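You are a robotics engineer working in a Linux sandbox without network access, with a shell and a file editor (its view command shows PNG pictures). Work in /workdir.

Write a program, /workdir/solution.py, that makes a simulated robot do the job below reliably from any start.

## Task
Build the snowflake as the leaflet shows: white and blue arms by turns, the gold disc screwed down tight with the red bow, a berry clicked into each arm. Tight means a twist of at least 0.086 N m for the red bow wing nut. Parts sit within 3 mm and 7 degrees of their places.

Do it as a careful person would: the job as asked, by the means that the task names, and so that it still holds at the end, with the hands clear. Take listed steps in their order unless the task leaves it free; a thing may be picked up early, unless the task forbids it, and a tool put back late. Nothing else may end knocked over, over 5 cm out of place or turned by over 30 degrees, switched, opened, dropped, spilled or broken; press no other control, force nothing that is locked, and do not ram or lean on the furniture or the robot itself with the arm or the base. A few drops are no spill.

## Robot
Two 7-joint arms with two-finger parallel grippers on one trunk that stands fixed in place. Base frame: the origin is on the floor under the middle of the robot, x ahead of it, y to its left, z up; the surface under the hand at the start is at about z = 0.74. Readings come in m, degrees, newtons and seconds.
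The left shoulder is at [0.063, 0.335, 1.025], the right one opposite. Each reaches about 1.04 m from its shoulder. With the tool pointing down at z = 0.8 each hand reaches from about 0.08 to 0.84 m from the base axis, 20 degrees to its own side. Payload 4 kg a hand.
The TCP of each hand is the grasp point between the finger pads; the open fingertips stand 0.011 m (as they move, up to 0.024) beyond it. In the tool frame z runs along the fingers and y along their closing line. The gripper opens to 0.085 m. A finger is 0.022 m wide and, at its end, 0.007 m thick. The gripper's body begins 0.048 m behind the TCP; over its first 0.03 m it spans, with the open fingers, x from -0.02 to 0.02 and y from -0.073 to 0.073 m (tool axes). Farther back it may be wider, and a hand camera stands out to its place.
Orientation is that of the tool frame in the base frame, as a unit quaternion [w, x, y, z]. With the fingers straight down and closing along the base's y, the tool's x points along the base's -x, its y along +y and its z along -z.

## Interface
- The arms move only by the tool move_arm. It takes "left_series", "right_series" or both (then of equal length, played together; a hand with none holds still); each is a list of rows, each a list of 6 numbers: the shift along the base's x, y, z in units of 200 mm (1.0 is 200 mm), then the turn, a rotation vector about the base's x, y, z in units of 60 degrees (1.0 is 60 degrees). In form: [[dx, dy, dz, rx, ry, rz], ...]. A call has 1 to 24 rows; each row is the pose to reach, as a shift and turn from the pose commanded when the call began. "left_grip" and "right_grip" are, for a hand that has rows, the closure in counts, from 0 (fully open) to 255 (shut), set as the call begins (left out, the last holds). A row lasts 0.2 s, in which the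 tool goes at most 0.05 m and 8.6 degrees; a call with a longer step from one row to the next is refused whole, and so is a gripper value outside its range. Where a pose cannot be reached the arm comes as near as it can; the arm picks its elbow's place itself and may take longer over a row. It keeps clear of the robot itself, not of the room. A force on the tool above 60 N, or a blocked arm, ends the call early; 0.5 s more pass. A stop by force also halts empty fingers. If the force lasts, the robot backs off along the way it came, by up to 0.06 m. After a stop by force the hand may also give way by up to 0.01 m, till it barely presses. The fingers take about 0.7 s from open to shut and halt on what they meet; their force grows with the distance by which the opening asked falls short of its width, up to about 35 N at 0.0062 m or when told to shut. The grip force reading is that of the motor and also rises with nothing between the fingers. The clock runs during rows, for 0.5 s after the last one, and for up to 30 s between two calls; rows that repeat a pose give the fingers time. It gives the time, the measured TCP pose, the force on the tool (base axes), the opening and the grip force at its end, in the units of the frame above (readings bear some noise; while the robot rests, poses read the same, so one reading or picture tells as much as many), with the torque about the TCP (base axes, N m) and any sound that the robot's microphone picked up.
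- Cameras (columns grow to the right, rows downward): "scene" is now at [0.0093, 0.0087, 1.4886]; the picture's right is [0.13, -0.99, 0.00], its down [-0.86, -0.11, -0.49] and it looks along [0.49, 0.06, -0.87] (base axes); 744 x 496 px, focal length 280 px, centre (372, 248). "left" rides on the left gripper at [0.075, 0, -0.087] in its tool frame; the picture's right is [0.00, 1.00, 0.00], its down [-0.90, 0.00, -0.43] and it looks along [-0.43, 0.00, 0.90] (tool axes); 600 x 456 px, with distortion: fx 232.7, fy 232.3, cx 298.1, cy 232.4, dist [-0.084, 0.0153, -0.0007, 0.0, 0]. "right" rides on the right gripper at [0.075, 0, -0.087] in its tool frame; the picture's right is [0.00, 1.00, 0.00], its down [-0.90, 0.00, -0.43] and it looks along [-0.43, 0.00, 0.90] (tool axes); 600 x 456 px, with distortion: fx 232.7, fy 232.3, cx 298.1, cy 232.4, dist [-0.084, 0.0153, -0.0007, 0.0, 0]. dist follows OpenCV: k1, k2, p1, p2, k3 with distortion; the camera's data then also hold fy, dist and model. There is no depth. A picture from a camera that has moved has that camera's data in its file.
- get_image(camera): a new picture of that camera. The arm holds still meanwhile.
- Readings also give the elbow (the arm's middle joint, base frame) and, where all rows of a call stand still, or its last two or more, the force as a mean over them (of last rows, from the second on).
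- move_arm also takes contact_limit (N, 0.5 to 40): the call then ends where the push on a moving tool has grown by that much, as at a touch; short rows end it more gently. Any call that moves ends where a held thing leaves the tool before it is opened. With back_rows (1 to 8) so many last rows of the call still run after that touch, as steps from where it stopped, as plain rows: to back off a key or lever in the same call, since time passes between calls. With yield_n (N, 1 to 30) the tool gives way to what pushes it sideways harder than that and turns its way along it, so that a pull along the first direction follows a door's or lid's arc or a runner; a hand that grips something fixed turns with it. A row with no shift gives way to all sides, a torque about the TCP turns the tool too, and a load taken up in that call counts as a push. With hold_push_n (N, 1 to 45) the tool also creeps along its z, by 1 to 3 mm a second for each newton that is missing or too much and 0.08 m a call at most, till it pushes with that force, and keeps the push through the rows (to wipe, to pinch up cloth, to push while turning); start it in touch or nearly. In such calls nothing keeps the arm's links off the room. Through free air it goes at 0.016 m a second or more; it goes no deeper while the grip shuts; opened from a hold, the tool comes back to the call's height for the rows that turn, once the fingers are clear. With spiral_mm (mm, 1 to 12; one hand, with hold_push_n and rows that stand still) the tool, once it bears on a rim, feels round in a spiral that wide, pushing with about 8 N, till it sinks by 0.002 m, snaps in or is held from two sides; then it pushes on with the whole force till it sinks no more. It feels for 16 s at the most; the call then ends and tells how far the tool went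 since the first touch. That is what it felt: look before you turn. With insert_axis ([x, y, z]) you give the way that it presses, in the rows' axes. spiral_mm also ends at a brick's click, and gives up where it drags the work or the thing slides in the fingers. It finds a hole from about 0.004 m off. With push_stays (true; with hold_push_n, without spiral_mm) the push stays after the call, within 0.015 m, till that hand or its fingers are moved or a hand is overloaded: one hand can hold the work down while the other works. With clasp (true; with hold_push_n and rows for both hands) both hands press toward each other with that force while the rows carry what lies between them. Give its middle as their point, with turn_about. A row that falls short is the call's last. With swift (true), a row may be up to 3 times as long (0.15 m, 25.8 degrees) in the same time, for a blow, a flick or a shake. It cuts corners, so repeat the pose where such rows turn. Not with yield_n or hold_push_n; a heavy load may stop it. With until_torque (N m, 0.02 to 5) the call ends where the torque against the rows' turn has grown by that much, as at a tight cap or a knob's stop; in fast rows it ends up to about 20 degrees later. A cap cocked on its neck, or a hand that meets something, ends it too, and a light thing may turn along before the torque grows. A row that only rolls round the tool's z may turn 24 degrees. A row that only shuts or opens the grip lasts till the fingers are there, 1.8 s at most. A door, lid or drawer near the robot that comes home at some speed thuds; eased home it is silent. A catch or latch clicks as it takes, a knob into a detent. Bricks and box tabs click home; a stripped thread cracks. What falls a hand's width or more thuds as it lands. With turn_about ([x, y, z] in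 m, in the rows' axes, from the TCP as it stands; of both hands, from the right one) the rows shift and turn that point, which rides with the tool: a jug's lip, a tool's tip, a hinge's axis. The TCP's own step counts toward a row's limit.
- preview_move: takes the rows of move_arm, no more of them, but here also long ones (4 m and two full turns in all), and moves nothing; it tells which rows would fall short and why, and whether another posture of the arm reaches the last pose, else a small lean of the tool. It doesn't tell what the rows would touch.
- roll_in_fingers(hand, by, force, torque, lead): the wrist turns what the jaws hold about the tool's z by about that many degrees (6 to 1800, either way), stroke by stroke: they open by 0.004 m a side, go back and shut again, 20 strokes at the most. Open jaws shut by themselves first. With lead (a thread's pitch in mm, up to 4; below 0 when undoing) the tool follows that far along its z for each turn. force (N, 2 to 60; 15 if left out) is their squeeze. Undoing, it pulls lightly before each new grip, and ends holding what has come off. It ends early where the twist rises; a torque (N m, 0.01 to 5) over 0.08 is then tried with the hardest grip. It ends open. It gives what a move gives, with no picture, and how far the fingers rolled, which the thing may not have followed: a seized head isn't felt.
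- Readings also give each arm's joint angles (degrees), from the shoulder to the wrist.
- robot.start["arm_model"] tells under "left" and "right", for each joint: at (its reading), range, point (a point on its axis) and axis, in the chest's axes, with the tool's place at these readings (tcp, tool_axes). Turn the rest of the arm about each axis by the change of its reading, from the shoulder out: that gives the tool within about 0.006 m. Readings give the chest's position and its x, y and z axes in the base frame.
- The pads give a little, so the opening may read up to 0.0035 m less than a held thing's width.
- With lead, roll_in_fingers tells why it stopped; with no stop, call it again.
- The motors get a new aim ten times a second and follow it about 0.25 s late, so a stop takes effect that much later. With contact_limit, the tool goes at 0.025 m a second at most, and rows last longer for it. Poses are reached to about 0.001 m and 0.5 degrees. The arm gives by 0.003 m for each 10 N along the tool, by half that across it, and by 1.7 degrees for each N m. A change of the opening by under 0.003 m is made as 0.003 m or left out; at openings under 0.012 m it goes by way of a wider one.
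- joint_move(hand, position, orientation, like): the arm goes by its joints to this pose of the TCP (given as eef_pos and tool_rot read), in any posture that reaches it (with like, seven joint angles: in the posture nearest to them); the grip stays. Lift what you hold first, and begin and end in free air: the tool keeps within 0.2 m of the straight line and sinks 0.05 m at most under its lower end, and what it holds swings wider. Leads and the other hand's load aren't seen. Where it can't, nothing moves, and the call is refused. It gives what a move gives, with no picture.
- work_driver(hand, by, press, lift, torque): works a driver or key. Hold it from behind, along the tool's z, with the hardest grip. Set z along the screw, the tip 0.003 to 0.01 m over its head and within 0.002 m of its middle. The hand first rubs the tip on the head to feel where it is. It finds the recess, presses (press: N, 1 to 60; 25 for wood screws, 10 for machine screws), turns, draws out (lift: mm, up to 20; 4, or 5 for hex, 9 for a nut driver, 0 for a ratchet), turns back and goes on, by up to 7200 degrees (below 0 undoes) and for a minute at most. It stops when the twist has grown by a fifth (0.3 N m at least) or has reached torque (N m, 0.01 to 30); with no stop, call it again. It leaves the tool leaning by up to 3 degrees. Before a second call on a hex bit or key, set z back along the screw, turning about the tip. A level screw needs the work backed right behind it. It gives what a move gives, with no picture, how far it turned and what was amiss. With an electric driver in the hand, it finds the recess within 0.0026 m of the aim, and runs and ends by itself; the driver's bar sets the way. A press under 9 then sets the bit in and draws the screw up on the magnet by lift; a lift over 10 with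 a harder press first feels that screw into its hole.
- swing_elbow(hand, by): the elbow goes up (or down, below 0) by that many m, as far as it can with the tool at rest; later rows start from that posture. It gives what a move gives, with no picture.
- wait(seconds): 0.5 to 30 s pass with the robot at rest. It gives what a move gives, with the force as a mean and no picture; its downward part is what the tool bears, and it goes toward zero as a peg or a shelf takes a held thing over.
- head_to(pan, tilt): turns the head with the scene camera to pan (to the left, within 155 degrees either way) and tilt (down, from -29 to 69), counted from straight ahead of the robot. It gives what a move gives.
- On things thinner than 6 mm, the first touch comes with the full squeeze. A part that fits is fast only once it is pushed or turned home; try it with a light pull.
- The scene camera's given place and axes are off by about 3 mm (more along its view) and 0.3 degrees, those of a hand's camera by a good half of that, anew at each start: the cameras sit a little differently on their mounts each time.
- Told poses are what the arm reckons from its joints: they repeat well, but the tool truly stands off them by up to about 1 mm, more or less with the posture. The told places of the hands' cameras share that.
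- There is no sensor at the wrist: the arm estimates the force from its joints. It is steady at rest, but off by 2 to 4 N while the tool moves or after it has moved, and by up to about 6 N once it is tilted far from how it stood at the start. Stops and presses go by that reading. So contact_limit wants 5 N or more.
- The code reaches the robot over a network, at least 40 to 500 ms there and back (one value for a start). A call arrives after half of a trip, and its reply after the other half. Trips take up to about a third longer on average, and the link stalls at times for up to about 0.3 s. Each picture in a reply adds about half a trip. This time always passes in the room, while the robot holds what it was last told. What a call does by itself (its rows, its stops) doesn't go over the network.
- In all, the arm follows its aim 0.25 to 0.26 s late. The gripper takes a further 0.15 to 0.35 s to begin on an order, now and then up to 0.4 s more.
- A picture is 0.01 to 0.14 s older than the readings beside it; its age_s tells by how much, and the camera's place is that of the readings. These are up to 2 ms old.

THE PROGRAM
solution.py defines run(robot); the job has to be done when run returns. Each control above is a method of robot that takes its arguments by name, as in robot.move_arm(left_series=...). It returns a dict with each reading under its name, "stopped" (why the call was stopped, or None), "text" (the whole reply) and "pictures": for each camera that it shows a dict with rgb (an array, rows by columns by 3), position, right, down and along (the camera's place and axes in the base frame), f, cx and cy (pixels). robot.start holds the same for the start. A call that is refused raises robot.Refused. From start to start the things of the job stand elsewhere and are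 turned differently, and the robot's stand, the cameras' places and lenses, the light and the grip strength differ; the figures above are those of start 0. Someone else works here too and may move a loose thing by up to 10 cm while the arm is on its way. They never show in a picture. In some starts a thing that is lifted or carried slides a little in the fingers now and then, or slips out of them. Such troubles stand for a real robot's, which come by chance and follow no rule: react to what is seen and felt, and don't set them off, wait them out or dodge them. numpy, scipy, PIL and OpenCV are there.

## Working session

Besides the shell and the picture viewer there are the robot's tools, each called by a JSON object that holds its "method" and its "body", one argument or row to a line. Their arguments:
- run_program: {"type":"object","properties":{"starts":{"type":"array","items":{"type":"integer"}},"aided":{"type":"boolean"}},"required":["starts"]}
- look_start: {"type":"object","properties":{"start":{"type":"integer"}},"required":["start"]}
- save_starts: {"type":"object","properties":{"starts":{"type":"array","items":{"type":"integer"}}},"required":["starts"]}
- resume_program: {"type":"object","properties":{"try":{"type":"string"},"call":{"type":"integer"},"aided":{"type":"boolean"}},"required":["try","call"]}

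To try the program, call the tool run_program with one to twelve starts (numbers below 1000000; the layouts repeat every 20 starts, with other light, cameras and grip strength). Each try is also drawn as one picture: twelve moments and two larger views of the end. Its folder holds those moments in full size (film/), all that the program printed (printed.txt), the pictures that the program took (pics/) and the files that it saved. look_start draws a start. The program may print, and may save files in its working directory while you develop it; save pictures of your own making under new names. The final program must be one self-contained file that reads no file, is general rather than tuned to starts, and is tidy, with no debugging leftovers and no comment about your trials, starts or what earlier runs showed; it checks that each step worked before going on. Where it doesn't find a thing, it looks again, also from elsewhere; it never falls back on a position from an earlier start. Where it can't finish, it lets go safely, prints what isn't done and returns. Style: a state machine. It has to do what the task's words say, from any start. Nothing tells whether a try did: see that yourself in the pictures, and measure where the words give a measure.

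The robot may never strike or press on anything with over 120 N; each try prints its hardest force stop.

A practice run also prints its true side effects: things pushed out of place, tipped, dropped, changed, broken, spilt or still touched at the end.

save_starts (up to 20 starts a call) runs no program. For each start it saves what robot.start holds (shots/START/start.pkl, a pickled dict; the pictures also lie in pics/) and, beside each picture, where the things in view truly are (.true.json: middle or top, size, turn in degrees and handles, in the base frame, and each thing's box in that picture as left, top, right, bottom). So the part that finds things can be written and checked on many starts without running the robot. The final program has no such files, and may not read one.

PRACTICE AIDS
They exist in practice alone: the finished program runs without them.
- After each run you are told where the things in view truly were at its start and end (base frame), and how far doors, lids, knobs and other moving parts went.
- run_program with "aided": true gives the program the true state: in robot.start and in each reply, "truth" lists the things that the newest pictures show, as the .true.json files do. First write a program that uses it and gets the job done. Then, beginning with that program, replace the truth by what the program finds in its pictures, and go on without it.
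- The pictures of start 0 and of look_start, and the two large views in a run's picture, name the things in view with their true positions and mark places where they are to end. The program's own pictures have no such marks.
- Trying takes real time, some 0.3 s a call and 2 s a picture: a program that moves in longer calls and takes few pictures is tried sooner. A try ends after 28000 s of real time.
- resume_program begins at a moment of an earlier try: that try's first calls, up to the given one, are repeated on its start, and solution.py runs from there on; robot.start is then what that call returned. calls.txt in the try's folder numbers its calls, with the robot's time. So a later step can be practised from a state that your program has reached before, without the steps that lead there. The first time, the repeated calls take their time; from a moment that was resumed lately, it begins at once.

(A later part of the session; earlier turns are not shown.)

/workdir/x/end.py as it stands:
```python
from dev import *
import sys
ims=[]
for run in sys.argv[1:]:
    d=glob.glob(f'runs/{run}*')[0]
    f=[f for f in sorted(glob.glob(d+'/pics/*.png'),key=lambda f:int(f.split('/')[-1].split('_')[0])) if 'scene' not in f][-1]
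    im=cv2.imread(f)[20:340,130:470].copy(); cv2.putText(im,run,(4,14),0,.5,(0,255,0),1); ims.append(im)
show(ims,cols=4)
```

{"method": "run_program", "body": {
  "starts": [212,213,214,215,216,217,218,219,220,221,222,223]
}}

```text
start 212: the program ran to its end; ended at 1645 s after 889 calls; force stops 0; side effects: none; picture: runs/053_start212/film.png
truly, at the start (base frame, m): white snowflake arm middle [0.359, 0.268, 0.756], turned -81.0 degrees; blue snowflake arm middle [0.409, 0.135, 0.758], turned -90.0 degrees; white snowflake arm middle [0.409, 0.065, 0.758], turned -90.0 degrees; blue snowflake arm middle [0.358, -0.235, 0.758], turned -103.0 degrees; white snowflake arm middle [0.41, -0.335, 0.758], turned -90.0 degrees; blue snowflake arm middle [0.509, -0.448, 0.758], turned 8.0 degrees; gold cover disc middle [0.53, -0.29, 0.756], turned -90.0 degrees; red berry peg middle [0.333, 0.07, 0.757], turned -132.0 degrees; red berry peg middle [0.585, 0.185, 0.757], turned -51.0 degrees; red berry peg middle [0.528, 0.165, 0.765], turned -90.0 degrees; red berry peg middle [0.48, 0.139, 0.757], turned -158.0 degrees; red berry peg middle [0.566, 0.145, 0.757], turned 136.0 degrees; red berry peg middle [0.528, 0.075, 0.765], turned -90.0 degrees; red bow wing nut middle [0.404, -0.475, 0.747], turned -22.0 degrees; snowflake hub middle [0.428, -0.1, 0.769], turned -90.0 degrees; snowflake work board middle [0.438, -0.1, 0.751], turned -90.0 degrees
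truly, at the end (base frame, m): white snowflake arm middle [0.392, -0.163, 0.758], turned 150.0 degrees; blue snowflake arm middle [0.356, -0.099, 0.758], turned 89.0 degrees; white snowflake arm middle [0.392, -0.036, 0.758], turned 29.0 degrees; blue snowflake arm middle [0.465, -0.038, 0.758], turned -32.0 degrees; white snowflake arm middle [0.5, -0.1, 0.758], turned -90.0 degrees; blue snowflake arm middle [0.463, -0.162, 0.758], turned -151.0 degrees; gold cover disc middle [0.428, -0.101, 0.774], turned -90.0 degrees; red berry peg middle [0.388, -0.028, 0.77], turned -74.0 degrees; red berry peg middle [0.388, -0.17, 0.769], turned -158.0 degrees; red berry peg middle [0.47, -0.031, 0.769], turned -92.0 degrees; red berry peg middle [0.348, -0.099, 0.769], turned -105.0 degrees; red berry peg middle [0.468, -0.17, 0.769], turned -165.0 degrees; red berry peg middle [0.508, -0.1, 0.769], turned -91.0 degrees; red bow wing nut middle [0.428, -0.1, 0.788], turned 3.0 degrees; snowflake hub middle [0.428, -0.1, 0.769], turned -90.0 degrees; snowflake work board middle [0.438, -0.1, 0.751], turned -90.0 degrees
The snowflake is built.

start 213: the program ran to its end; ended at 1135 s after 857 calls; force stops 0; side effects: none; picture: runs/053_start213/film.png
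truly, at the start (base frame, m): white snowflake arm middle [0.462, 0.387, 0.749], turned -79.0 degrees; blue snowflake arm middle [0.409, 0.235, 0.758], turned -90.0 degrees; white snowflake arm middle [0.41, 0.165, 0.758], turned -90.0 degrees; blue snowflake arm middle [0.327, -0.153, 0.758], turned 105.0 degrees; white snowflake arm middle [0.409, -0.235, 0.758], turned -90.0 degrees; blue snowflake arm middle [0.369, -0.37, 0.755], turned 61.0 degrees; gold cover disc middle [0.53, -0.19, 0.756], turned -90.0 degrees; red berry peg middle [0.615, 0.354, 0.746], turned -7.0 degrees; red berry peg middle [0.632, 0.274, 0.746], turned 126.0 degrees; red berry peg middle [0.55, 0.295, 0.757], turned -104.0 degrees; red berry peg middle [0.549, -0.059, 0.757], turned 158.0 degrees; red berry peg middle [0.505, 0.237, 0.757], turned -66.0 degrees; red berry peg middle [0.568, 0.233, 0.757], turned -133.0 degrees; red bow wing nut middle [0.507, -0.319, 0.756], turned 0.0 degrees; snowflake hub middle [0.428, 0.0, 0.769], turned -90.0 degrees; snowflake work board middle [0.438, 0.0, 0.751], turned -90.0 degrees
truly, at the end (base frame, m): white snowflake arm middle [0.391, -0.062, 0.758], turned 148.0 degrees; blue snowflake arm middle [0.464, -0.064, 0.758], turned -151.0 degrees; white snowflake arm middle [0.394, 0.062, 0.758], turned 30.0 degrees; blue snowflake arm middle [0.465, 0.062, 0.758], turned -30.0 degrees; white snowflake arm middle [0.501, -0.002, 0.758], turned -92.0 degrees; blue snowflake arm middle [0.357, 0.001, 0.758], turned 88.0 degrees; gold cover disc middle [0.429, 0.0, 0.774], turned -86.0 degrees; red berry peg middle [0.349, 0.001, 0.769], turned -165.0 degrees; red berry peg middle [0.509, -0.002, 0.769], turned 64.0 degrees; red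 berry peg middle [0.469, -0.071, 0.77], turned -74.0 degrees; red berry peg middle [0.469, 0.069, 0.769], turned -75.0 degrees; red berry peg middle [0.387, -0.07, 0.77], turned 76.0 degrees; red berry peg middle [0.389, 0.069, 0.769], turned -34.0 degrees; red bow wing nut middle [0.429, 0.0, 0.788], turned 2.0 degrees
pick: the white arm is not to be seen in the fingers
The snowflake is built.

start 214: the program ran to its end; ended at 1169 s after 748 calls; force stops 0; side effects: none; picture: runs/053_start214/film.png
truly, at the start (base frame, m): white snowflake arm middle [0.385, 0.248, 0.758], turned -91.0 degrees; blue snowflake arm middle [0.359, 0.185, 0.758], turned -90.0 degrees; white snowflake arm middle [0.359, 0.115, 0.758], turned -90.0 degrees; blue snowflake arm middle [0.36, -0.215, 0.758], turned -90.0 degrees; white snowflake arm middle [0.36, -0.285, 0.758], turned -90.0 degrees; blue snowflake arm middle [0.36, -0.422, 0.756], turned 163.0 degrees; gold cover disc middle [0.48, -0.24, 0.756], turned -90.0 degrees; red berry peg middle [0.393, 0.324, 0.746], turned 144.0 degrees; red berry peg middle [0.478, 0.245, 0.765], turned -90.0 degrees; red berry peg middle [0.521, 0.212, 0.757], turned 165.0 degrees; red berry peg middle [0.478, 0.156, 0.765], turned -19.0 degrees; red berry peg middle [0.493, -0.101, 0.757], turned 108.0 degrees; red berry peg middle [0.478, 0.125, 0.765], turned -90.0 degrees; red bow wing nut middle [0.487, -0.384, 0.756], turned -49.0 degrees; snowflake hub middle [0.378, -0.05, 0.769], turned -90.0 degrees; snowflake work board middle [0.388, -0.05, 0.751], turned -90.0 degrees
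truly, at the end (base frame, m): white snowflake arm middle [0.451, -0.048, 0.758], turned -89.0 degrees; blue snowflake arm middle [0.414, -0.112, 0.758], turned -150.0 degrees; white snowflake arm middle [0.341, 0.013, 0.758], turned 30.0 degrees; blue snowflake arm middle [0.414, 0.014, 0.758], turned -29.0 degrees; white snowflake arm middle [0.342, -0.113, 0.758], turned 151.0 degrees; blue snowflake arm middle [0.306, -0.049, 0.758], turned 89.0 degrees; gold cover disc middle [0.378, -0.049, 0.774], turned -83.0 degrees; red berry peg middle [0.419, -0.12, 0.77], turned -93.0 degrees; red berry peg middle [0.337, 0.021, 0.769], turned -89.0 degrees; red berry peg middle [0.338, -0.12, 0.77], turned -74.0 degrees; red berry peg middle [0.418, 0.021, 0.769], turned -17.0 degrees; red berry peg middle [0.298, -0.049, 0.77], turned -34.0 degrees; red berry peg middle [0.459, -0.048, 0.769], turned -89.0 degrees; red bow wing nut middle [0.378, -0.049, 0.788], turned -104.0 degrees
pick: the right hand fell short: stopped in row 4 (right hand): the held thing left the tool; the commanded pose is now the measured one
The snowflake is built.

start 215: the program ran to its end; ended at 1112 s after 876 calls; force stops 0; side effects: none; picture: runs/053_start215/film.png
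truly, at the start (base frame, m): white snowflake arm middle [0.427, 0.261, 0.758], turned 25.0 degrees; blue snowflake arm middle [0.459, 0.135, 0.758], turned -90.0 degrees; white snowflake arm middle [0.459, 0.065, 0.758], turned -90.0 degrees; blue snowflake arm middle [0.442, -0.236, 0.758], turned 52.0 degrees; white snowflake arm middle [0.46, -0.335, 0.758], turned -90.0 degrees; blue snowflake arm middle [0.46, -0.405, 0.758], turned -90.0 degrees; gold cover disc middle [0.567, -0.29, 0.756], turned -150.0 degrees; red berry peg middle [0.509, 0.256, 0.757], turned 174.0 degrees; red berry peg middle [0.611, 0.173, 0.757], turned -19.0 degrees; red berry peg middle [0.651, 0.214, 0.746], turned 122.0 degrees; red berry peg middle [0.578, 0.135, 0.765], turned -90.0 degrees; red berry peg middle [0.578, 0.105, 0.765], turned -90.0 degrees; red berry peg middle [0.539, 0.112, 0.757], turned 41.0 degrees; red bow wing nut middle [0.545, -0.413, 0.756], turned -101.0 degrees; snowflake hub middle [0.478, -0.1, 0.769], turned -90.0 degrees; snowflake work board middle [0.488, -0.1, 0.751], turned -90.0 degrees
truly, at the end (base frame, m): white snowflake arm middle [0.55, -0.101, 0.758], turned -90.0 degrees; blue snowflake arm middle [0.513, -0.163, 0.758], turned -150.0 degrees; white snowflake arm middle [0.441, -0.037, 0.758], turned 30.0 degrees; blue snowflake arm middle [0.406, -0.101, 0.758], turned 91.0 degrees; white snowflake arm middle [0.441, -0.162, 0.758], turned 149.0 degrees; blue snowflake arm middle [0.514, -0.038, 0.758], turned -30.0 degrees; gold cover disc middle [0.478, -0.101, 0.774], turned -145.0 degrees; red berry peg middle [0.437, -0.029, 0.77], turned -54.0 degrees; red berry peg middle [0.518, -0.171, 0.769], turned 131.0 degrees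; red berry peg middle [0.437, -0.17, 0.769], turned 85.0 degrees; red berry peg middle [0.518, -0.031, 0.769], turned -92.0 degrees; red berry peg middle [0.558, -0.101, 0.769], turned -90.0 degrees; red berry peg middle [0.398, -0.101, 0.77], turned -134.0 degrees; red bow wing nut middle [0.478, -0.101, 0.788], turned -15.0 degrees; snowflake hub middle [0.478, -0.101, 0.769], turned -90.0 degrees
place: the right hand fell short: stopped in row 14 (right hand): the held thing left the tool; the commanded pose is now the measured one
The snowflake is built.

start 216: the program ran to its end; ended at 1034 s after 754 calls; force stops 0; side effects: none; picture: runs/053_start216/film.png
truly, at the start (base frame, m): white snowflake arm middle [0.379, 0.287, 0.753], turned 126.0 degrees; blue snowflake arm middle [0.359, 0.135, 0.758], turned -90.0 degrees; white snowflake arm middle [0.359, 0.065, 0.758], turned -90.0 degrees; blue snowflake arm middle [0.437, -0.199, 0.758], turned 76.0 degrees; white snowflake arm middle [0.36, -0.335, 0.758], turned -90.0 degrees; blue snowflake arm middle [0.391, -0.443, 0.758], turned -159.0 degrees; gold cover disc middle [0.48, -0.29, 0.756], turned -90.0 degrees; red berry peg middle [0.294, -0.021, 0.757], turned -12.0 degrees; red berry peg middle [0.532, 0.181, 0.757], turned -48.0 degrees; red berry peg middle [0.478, 0.165, 0.765], turned -90.0 degrees; red berry peg middle [0.583, 0.144, 0.746], turned 40.0 degrees; red berry peg middle [0.478, 0.105, 0.765], turned -90.0 degrees; red berry peg middle [0.446, 0.136, 0.757], turned -81.0 degrees; red bow wing nut middle [0.503, -0.466, 0.753], turned 22.0 degrees; snowflake leaflet middle [0.685, -0.157, 0.873], turned -83.0 degrees; snowflake hub middle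 [0.378, -0.1, 0.769], turned -90.0 degrees
truly, at the end (base frame, m): white snowflake arm middle [0.45, -0.1, 0.758], turned -91.0 degrees; blue snowflake arm middle [0.307, -0.099, 0.758], turned 90.0 degrees; white snowflake arm middle [0.342, -0.161, 0.758], turned 150.0 degrees; blue snowflake arm middle [0.413, -0.161, 0.758], turned -150.0 degrees; white snowflake arm middle [0.343, -0.036, 0.758], turned 30.0 degrees; blue snowflake arm middle [0.415, -0.037, 0.758], turned -31.0 degrees; gold cover disc middle [0.378, -0.099, 0.774], turned -88.0 degrees; red berry peg middle [0.338, -0.029, 0.769], turned -55.0 degrees; red berry peg middle [0.417, -0.168, 0.769], turned -69.0 degrees; red berry peg middle [0.419, -0.03, 0.769], turned -91.0 degrees; red berry peg middle [0.338, -0.169, 0.769], turned -43.0 degrees; red berry peg middle [0.459, -0.1, 0.769], turned -93.0 degrees; red berry peg middle [0.298, -0.099, 0.769], turned 115.0 degrees; red bow wing nut middle [0.378, -0.099, 0.788], turned 142.0 degrees; snowflake hub middle [0.378, -0.099, 0.769], turned -90.0 degrees; snowflake work board middle [0.388, -0.1, 0.751], turned -90.0 degrees
place: the berry's stem does not find the hole
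place: the berry's stem does not find the hole
The snowflake is built.

start 217: the program ran to its end; ended at 1429 s after 820 calls; force stops 0; side effects: none; picture: runs/053_start217/film.png
truly, at the start (base frame, m): white snowflake arm middle [0.418, 0.383, 0.755], turned -34.0 degrees; blue snowflake arm middle [0.409, 0.235, 0.758], turned -90.0 degrees; white snowflake arm middle [0.41, 0.165, 0.758], turned -90.0 degrees; blue snowflake arm middle [0.428, -0.135, 0.758], turned -121.0 degrees; white snowflake arm middle [0.409, -0.235, 0.758], turned -90.0 degrees; blue snowflake arm middle [0.439, -0.347, 0.758], turned 83.0 degrees; gold cover disc middle [0.53, -0.19, 0.756], turned -90.0 degrees; red berry peg middle [0.519, 0.395, 0.746], turned 135.0 degrees; red berry peg middle [0.528, 0.295, 0.765], turned -90.0 degrees; red berry peg middle [0.596, 0.281, 0.746], turned 71.0 degrees; red berry peg middle [0.528, 0.235, 0.765], turned -90.0 degrees; red berry peg middle [0.612, 0.227, 0.746], turned -62.0 degrees; red berry peg middle [0.48, 0.222, 0.757], turned -112.0 degrees; red bow wing nut middle [0.567, -0.282, 0.756], turned 177.0 degrees; snowflake hub middle [0.428, 0.0, 0.769], turned -90.0 degrees; snowflake work board middle [0.438, 0.0, 0.751], turned -90.0 degrees
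truly, at the end (base frame, m): white snowflake arm middle [0.39, -0.062, 0.758], turned 150.0 degrees; blue snowflake arm middle [0.462, -0.064, 0.758], turned -151.0 degrees; white snowflake arm middle [0.391, 0.063, 0.758], turned 29.0 degrees; blue snowflake arm middle [0.463, 0.062, 0.758], turned -30.0 degrees; white snowflake arm middle [0.499, 0.001, 0.758], turned -88.0 degrees; blue snowflake arm middle [0.354, 0.001, 0.758], turned 90.0 degrees; gold cover disc middle [0.427, 0.0, 0.774], turned -89.0 degrees; red berry peg middle [0.387, 0.07, 0.769], turned -126.0 degrees; red berry peg middle [0.507, 0.001, 0.769], turned -89.0 degrees; red berry peg middle [0.466, -0.071, 0.769], turned 73.0 degrees; red berry peg middle [0.467, 0.07, 0.769], turned -90.0 degrees; red berry peg middle [0.386, -0.07, 0.769], turned 164.0 degrees; red berry peg middle [0.345, 0.001, 0.769], turned 45.0 degrees; red bow wing nut middle [0.426, 0.0, 0.788], turned -157.0 degrees
The snowflake is built.

start 218: the program ran to its end; ended at 1167 s after 825 calls; force stops 0; side effects: none; picture: runs/053_start218/film.png
truly, at the start (base frame, m): white snowflake arm middle [0.488, 0.32, 0.756], turned -55.0 degrees; blue snowflake arm middle [0.459, 0.185, 0.758], turned -90.0 degrees; white snowflake arm middle [0.459, 0.115, 0.758], turned -90.0 degrees; blue snowflake arm middle [0.448, -0.205, 0.758], turned -67.0 degrees; white snowflake arm middle [0.46, -0.285, 0.758], turned -90.0 degrees; blue snowflake arm middle [0.399, -0.386, 0.758], turned 159.0 degrees; gold cover disc middle [0.58, -0.24, 0.756], turned -90.0 degrees; red berry peg middle [0.611, 0.343, 0.746], turned -140.0 degrees; red berry peg middle [0.578, 0.245, 0.765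], turned -90.0 degrees; red berry peg middle [0.666, 0.206, 0.746], turned -83.0 degrees; red berry peg middle [0.535, 0.176, 0.757], turned 115.0 degrees; red berry peg middle [0.578, 0.155, 0.765], turned -90.0 degrees; red berry peg middle [0.631, 0.173, 0.757], turned -87.0 degrees; red bow wing nut middle [0.594, -0.424, 0.752], turned 121.0 degrees; snowflake hub middle [0.478, -0.05, 0.769], turned -90.0 degrees; snowflake work board middle [0.488, -0.05, 0.751], turned -90.0 degrees
truly, at the end (base frame, m): white snowflake arm middle [0.551, -0.051, 0.758], turned -90.0 degrees; blue snowflake arm middle [0.405, -0.05, 0.758], turned 89.0 degrees; white snowflake arm middle [0.442, -0.113, 0.758], turned 150.0 degrees; blue snowflake arm middle [0.515, 0.011, 0.758], turned -31.0 degrees; white snowflake arm middle [0.442, 0.012, 0.758], turned 30.0 degrees; blue snowflake arm middle [0.514, -0.115, 0.758], turned -151.0 degrees; gold cover disc middle [0.479, -0.051, 0.774], turned -91.0 degrees; red berry peg middle [0.438, 0.019, 0.769], turned 126.0 degrees; red berry peg middle [0.559, -0.051, 0.769], turned -88.0 degrees; red berry peg middle [0.397, -0.05, 0.77], turned -170.0 degrees; red berry peg middle [0.437, -0.121, 0.769], turned 106.0 degrees; red berry peg middle [0.519, 0.018, 0.769], turned -68.0 degrees; red berry peg middle [0.519, -0.122, 0.77], turned -86.0 degrees; red bow wing nut middle [0.478, -0.051, 0.788], turned 166.0 degrees
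pick: the left hand fell short: stopped in row 4 (left hand): the held thing left the tool; the commanded pose is now the measured one
The snowflake is built.

start 219: the program ran to its end; ended at 1214 s after 970 calls; force stops 0; side effects: none; picture: runs/053_start219/film.png
truly, at the start (base frame, m): white snowflake arm middle [0.363, 0.28, 0.758], turned -13.0 degrees; blue snowflake arm middle [0.409, 0.185, 0.758], turned -90.0 degrees; white snowflake arm middle [0.41, 0.115, 0.758], turned -90.0 degrees; blue snowflake arm middle [0.403, -0.172, 0.758], turned 14.0 degrees; white snowflake arm middle [0.409, -0.285, 0.758], turned -90.0 degrees; blue snowflake arm middle [0.437, -0.424, 0.755], turned 56.0 degrees; gold cover disc middle [0.529, -0.257, 0.756], turned -105.0 degrees; red berry peg middle [0.44, 0.356, 0.748], turned -86.0 degrees; red berry peg middle [0.573, 0.219, 0.757], turned -160.0 degrees; red berry peg middle [0.502, 0.241, 0.757], turned 30.0 degrees; red berry peg middle [0.612, 0.184, 0.746], turned -175.0 degrees; red berry peg middle [0.571, -0.107, 0.757], turned -137.0 degrees; red berry peg middle [0.575, 0.188, 0.757], turned -68.0 degrees; red bow wing nut middle [0.489, -0.339, 0.756], turned -42.0 degrees; snowflake leaflet middle [0.71, -0.093, 0.873], turned -92.0 degrees; snowflake hub middle [0.428, -0.05, 0.769], turned -90.0 degrees
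truly, at the end (base frame, m): white snowflake arm middle [0.392, -0.112, 0.758], turned 150.0 degrees; blue snowflake arm middle [0.355, -0.049, 0.758], turned 90.0 degrees; white snowflake arm middle [0.393, 0.012, 0.758], turned 30.0 degrees; blue snowflake arm middle [0.464, 0.012, 0.758], turned -29.0 degrees; white snowflake arm middle [0.5, -0.051, 0.758], turned -90.0 degrees; blue snowflake arm middle [0.463, -0.112, 0.758], turned -150.0 degrees; gold cover disc middle [0.428, -0.05, 0.774], turned -105.0 degrees; red berry peg middle [0.508, -0.051, 0.769], turned -138.0 degrees; red berry peg middle [0.389, 0.02, 0.77], turned 41.0 degrees; red berry peg middle [0.346, -0.049, 0.769], turned -71.0 degrees; red berry peg middle [0.388, -0.12, 0.77], turned -75.0 degrees; red berry peg middle [0.467, -0.119, 0.769], turned 175.0 degrees; red berry peg middle [0.468, 0.02, 0.77], turned 147.0 degrees; red bow wing nut middle [0.428, -0.05, 0.788], turned 161.0 degrees
fasten: the berry is not to be seen in its place
fasten: the berry is not to be seen in its place
fasten: the berry is not to be seen in its place
place: the left hand fell short: stopped in row 22 (left hand): the held thing left the tool; the commanded pose is now the measured one
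place: the berry's stem does not find the hole
place: the berry is not to be seen in its place
The snowflake is built.

start 220: the program ran to its end; ended at 1326 s after 920 calls; force stops 0; side effects: none; picture: runs/053_start220/film.png
truly, at the start (base frame, m): white snowflake arm middle [0.359, 0.386, 0.749], turned 97.0 degrees; blue snowflake arm middle [0.36, 0.235, 0.758], turned -90.0 degrees; white snowflake arm middle [0.36, 0.165, 0.758], turned -90.0 degrees; blue snowflake arm middle [0.346, -0.116, 0.758], turned -147.0 degrees; white snowflake arm middle [0.359, -0.235, 0.758], turned -90.0 degrees; blue snowflake arm middle [0.318, -0.333, 0.758], turned -173.0 degrees; gold cover disc middle [0.48, -0.19, 0.756], turned -90.0 degrees; red berry peg middle [0.464, 0.376, 0.746], turned 86.0 degrees; red berry peg middle [0.502, 0.276, 0.757], turned 70.0 degrees; red berry peg middle [0.58, 0.321, 0.746], turned -148.0 degrees; red berry peg middle [0.476, -0.054, 0.757], turned -78.0 degrees; red berry peg middle [0.416, -0.079, 0.757], turned 156.0 degrees; red berry peg middle [0.478, 0.175, 0.765], turned -90.0 degrees; red bow wing nut middle [0.501, -0.264, 0.756], turned 73.0 degrees; snowflake hub middle [0.378, 0.0, 0.769], turned -90.0 degrees; snowflake work board middle [0.388, 0.0, 0.751], turned -90.0 degrees
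truly, at the end (base frame, m): white snowflake arm middle [0.34, -0.063, 0.758], turned 149.0 degrees; blue snowflake arm middle [0.414, 0.062, 0.758], turned -31.0 degrees; white snowflake arm middle [0.449, 0.0, 0.758], turned -90.0 degrees; blue snowflake arm middle [0.305, 0.0, 0.758], turned 89.0 degrees; white snowflake arm middle [0.341, 0.062, 0.758], turned 29.0 degrees; blue snowflake arm middle [0.413, -0.063, 0.758], turned -151.0 degrees; gold cover disc middle [0.378, -0.001, 0.774], turned -90.0 degrees; red berry peg middle [0.336, -0.07, 0.769], turned 47.0 degrees; red berry peg middle [0.297, 0.0, 0.769], turned 56.0 degrees; red berry peg middle [0.337, 0.069, 0.77], turned -64.0 degrees; red berry peg middle [0.417, -0.07, 0.769], turned 26.0 degrees; red berry peg middle [0.419, 0.07, 0.769], turned -168.0 degrees; red berry peg middle [0.457, 0.0, 0.769], turned -89.0 degrees; red bow wing nut middle [0.377, 0.0, 0.788], turned 138.0 degrees
approach: there is no way to take the berry
The snowflake is built.

start 221: the program ran to its end; ended at 1255 s after 846 calls; force stops 0; side effects: none; picture: runs/053_start221/film.png
truly, at the start (base frame, m): white snowflake arm middle [0.606, 0.245, 0.758], turned 49.0 degrees; blue snowflake arm middle [0.559, 0.135, 0.758], turned -90.0 degrees; white snowflake arm middle [0.559, 0.065, 0.758], turned -90.0 degrees; blue snowflake arm middle [0.522, -0.236, 0.758], turned -26.0 degrees; white snowflake arm middle [0.56, -0.335, 0.758], turned -90.0 degrees; blue snowflake arm middle [0.627, -0.472, 0.756], turned -142.0 degrees; gold cover disc middle [0.68, -0.29, 0.756], turned -90.0 degrees; red berry peg middle [0.645, 0.153, 0.757], turned 110.0 degrees; red berry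 peg middle [0.705, 0.204, 0.757], turned -63.0 degrees; red berry peg middle [0.751, 0.2, 0.746], turned -92.0 degrees; red berry peg middle [0.779, 0.141, 0.746], turned -4.0 degrees; red berry peg middle [0.678, 0.105, 0.765], turned -90.0 degrees; red berry peg middle [0.72, 0.113, 0.757], turned 162.0 degrees; red bow wing nut middle [0.646, -0.379, 0.756], turned 149.0 degrees; snowflake hub middle [0.578, -0.1, 0.769], turned -90.0 degrees; snowflake work board middle [0.588, -0.1, 0.751], turned -90.0 degrees
truly, at the end (base frame, m): white snowflake arm middle [0.542, -0.038, 0.758], turned 30.0 degrees; blue snowflake arm middle [0.614, -0.162, 0.758], turned -150.0 degrees; white snowflake arm middle [0.541, -0.162, 0.758], turned 149.0 degrees; blue snowflake arm middle [0.506, -0.1, 0.758], turned 90.0 degrees; white snowflake arm middle [0.649, -0.1, 0.758], turned -89.0 degrees; blue snowflake arm middle [0.614, -0.039, 0.758], turned -32.0 degrees; gold cover disc middle [0.578, -0.1, 0.774], turned -93.0 degrees; red berry peg middle [0.618, -0.169, 0.769], turned 165.0 degrees; red berry peg middle [0.497, -0.1, 0.77], turned -14.0 degrees; red berry peg middle [0.537, -0.169, 0.77], turned -85.0 degrees; red berry peg middle [0.538, -0.03, 0.77], turned 166.0 degrees; red berry peg middle [0.619, -0.031, 0.769], turned -90.0 degrees; red berry peg middle [0.658, -0.099, 0.77], turned -67.0 degrees; red bow wing nut middle [0.578, -0.1, 0.788], turned 172.0 degrees
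The snowflake is built.

start 222: the program ran to its end; ended at 1136 s after 884 calls; force stops 0; side effects: none; picture: runs/053_start222/film.png
truly, at the start (base frame, m): white snowflake arm middle [0.502, 0.436, 0.754], turned 161.0 degrees; blue snowflake arm middle [0.509, 0.285, 0.758], turned -90.0 degrees; white snowflake arm middle [0.509, 0.215, 0.758], turned -90.0 degrees; blue snowflake arm middle [0.448, -0.117, 0.758], turned 84.0 degrees; white snowflake arm middle [0.51, -0.185, 0.758], turned -90.0 degrees; blue snowflake arm middle [0.563, -0.315, 0.757], turned -24.0 degrees; gold cover disc middle [0.63, -0.14, 0.756], turned -90.0 degrees; red berry peg middle [0.638, 0.451, 0.746], turned -133.0 degrees; red berry peg middle [0.717, 0.339, 0.746], turned -147.0 degrees; red berry peg middle [0.693, 0.298, 0.751], turned -10.0 degrees; red berry peg middle [0.58, 0.265, 0.757], turned -96.0 degrees; red berry peg middle [0.628, 0.255, 0.765], turned -90.0 degrees; red berry peg middle [0.737, 0.302, 0.746], turned -6.0 degrees; red bow wing nut middle [0.477, -0.324, 0.752], turned -68.0 degrees; snowflake hub middle [0.528, 0.05, 0.769], turned -90.0 degrees; snowflake work board middle [0.538, 0.05, 0.751], turned -90.0 degrees
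truly, at the end (base frame, m): white snowflake arm middle [0.494, 0.113, 0.758], turned 29.0 degrees; blue snowflake arm middle [0.566, -0.012, 0.758], turned -150.0 degrees; white snowflake arm middle [0.601, 0.05, 0.758], turned -90.0 degrees; blue snowflake arm middle [0.565, 0.113, 0.758], turned -30.0 degrees; white snowflake arm middle [0.493, -0.011, 0.758], turned 149.0 degrees; blue snowflake arm middle [0.458, 0.05, 0.758], turned 91.0 degrees; gold cover disc middle [0.53, 0.05, 0.774], turned -88.0 degrees; red berry peg middle [0.61, 0.05, 0.769], turned 75.0 degrees; red berry peg middle [0.49, 0.12, 0.77], turned 167.0 degrees; red berry peg middle [0.57, -0.02, 0.769], turned -115.0 degrees; red berry peg middle [0.489, -0.018, 0.769], turned 55.0 degrees; red berry peg middle [0.569, 0.12, 0.769], turned -92.0 degrees; red berry peg middle [0.45, 0.05, 0.769], turned 175.0 degrees; red bow wing nut middle [0.529, 0.05, 0.788], turned 10.0 degrees
The snowflake is built.

start 223: the program ran to its end; ended at 1308 s after 846 calls; force stops 0; side effects: none; picture: runs/053_start223/film.png
truly, at the start (base frame, m): white snowflake arm middle [0.411, 0.297, 0.758], turned -10.0 degrees; blue snowflake arm middle [0.359, 0.185, 0.758], turned -90.0 degrees; white snowflake arm middle [0.36, 0.115, 0.758], turned -90.0 degrees; blue snowflake arm middle [0.311, -0.183, 0.758], turned 155.0 degrees; white snowflake arm middle [0.359, -0.285, 0.758], turned -90.0 degrees; blue snowflake arm middle [0.333, -0.372, 0.758], turned -123.0 degrees; gold cover disc middle [0.46, -0.249, 0.756], turned -173.0 degrees; red berry peg middle [0.288, 0.244, 0.757], turned -150.0 degrees; red berry peg middle [0.478, 0.245, 0.765], turned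 -90.0 degrees; red berry peg middle [0.559, 0.248, 0.746], turned -33.0 degrees; red berry peg middle [0.513, 0.199, 0.757], turned 38.0 degrees; red berry peg middle [0.478, 0.155, 0.765], turned -90.0 degrees; red berry peg middle [0.527, 0.162, 0.757], turned -37.0 degrees; red bow wing nut middle [0.442, -0.424, 0.752], turned -150.0 degrees; snowflake hub middle [0.378, -0.05, 0.769], turned -90.0 degrees; snowflake work board middle [0.388, -0.05, 0.751], turned -90.0 degrees
truly, at the end (base frame, m): white snowflake arm middle [0.451, -0.05, 0.758], turned -90.0 degrees; blue snowflake arm middle [0.413, -0.113, 0.758], turned -152.0 degrees; white snowflake arm middle [0.344, 0.013, 0.758], turned 28.0 degrees; blue snowflake arm middle [0.306, -0.049, 0.758], turned 90.0 degrees; white snowflake arm middle [0.342, -0.112, 0.758], turned 151.0 degrees; blue snowflake arm middle [0.416, 0.012, 0.758], turned -31.0 degrees; gold cover disc middle [0.379, -0.05, 0.774], turned -180.0 degrees; red berry peg middle [0.338, -0.119, 0.769], turned 45.0 degrees; red berry peg middle [0.421, 0.019, 0.769], turned -85.0 degrees; red berry peg middle [0.418, -0.12, 0.77], turned -167.0 degrees; red berry peg middle [0.34, 0.02, 0.769], turned 94.0 degrees; red berry peg middle [0.459, -0.05, 0.769], turned -89.0 degrees; red berry peg middle [0.297, -0.049, 0.769], turned 83.0 degrees; red bow wing nut middle [0.379, -0.05, 0.788], turned 14.0 degrees
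place: the berry's stem does not find the hole
The snowflake is built.
```

```bash
cd /workdir && cmp solution.py old/solution_051.py && echo same && wc -l solution.py && ./py x/end.py 053_start2{12..23} && ls -la o.png
```

```text
same
2308 solution.py
-rw-r--r-- 1 agent agent 1949122 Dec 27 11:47 o.png
```

View /workdir/o.png

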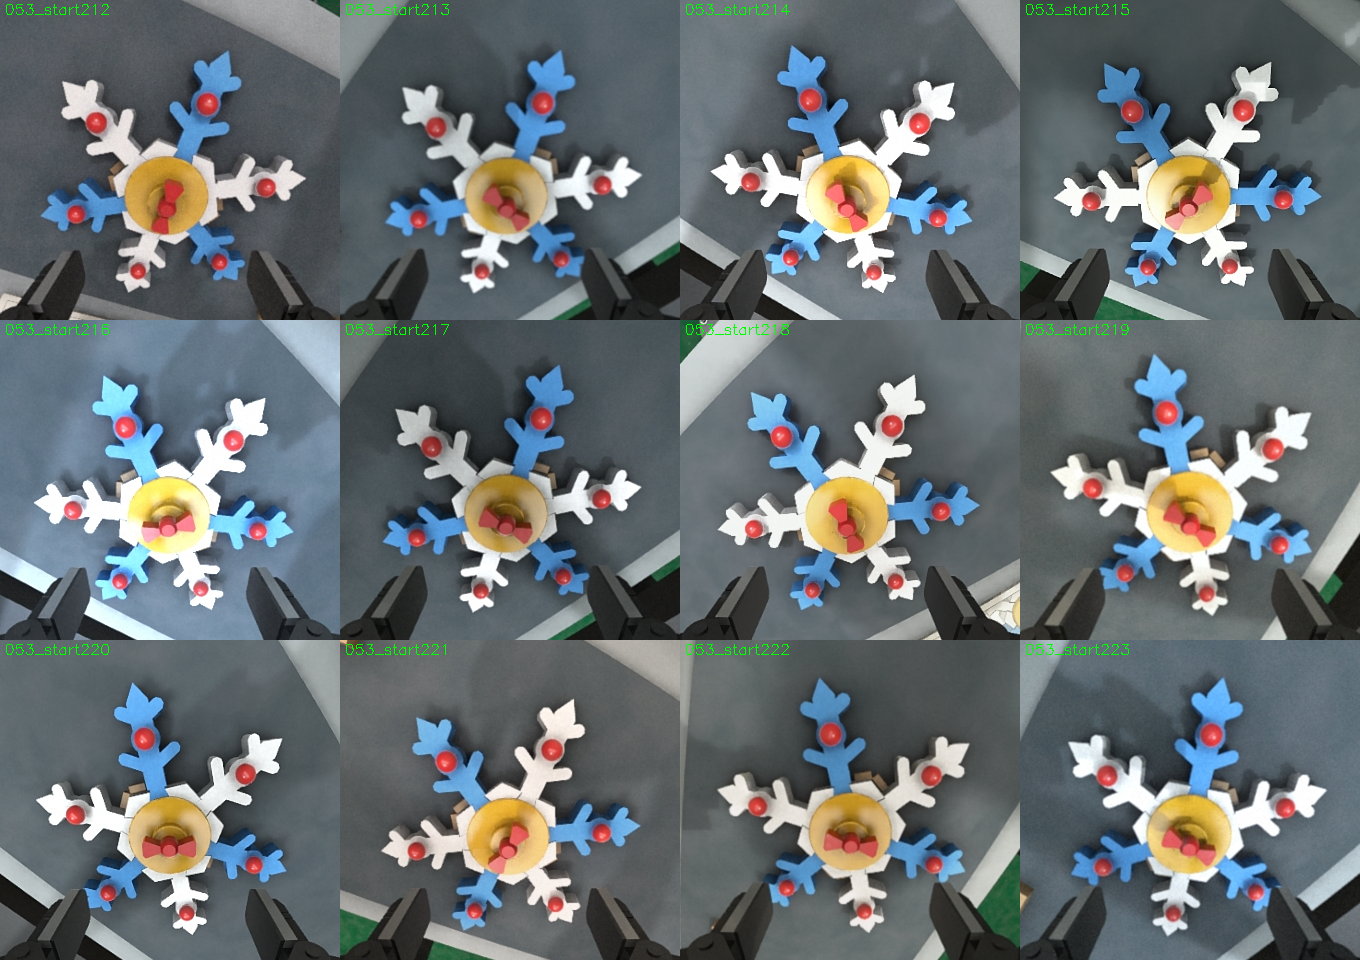

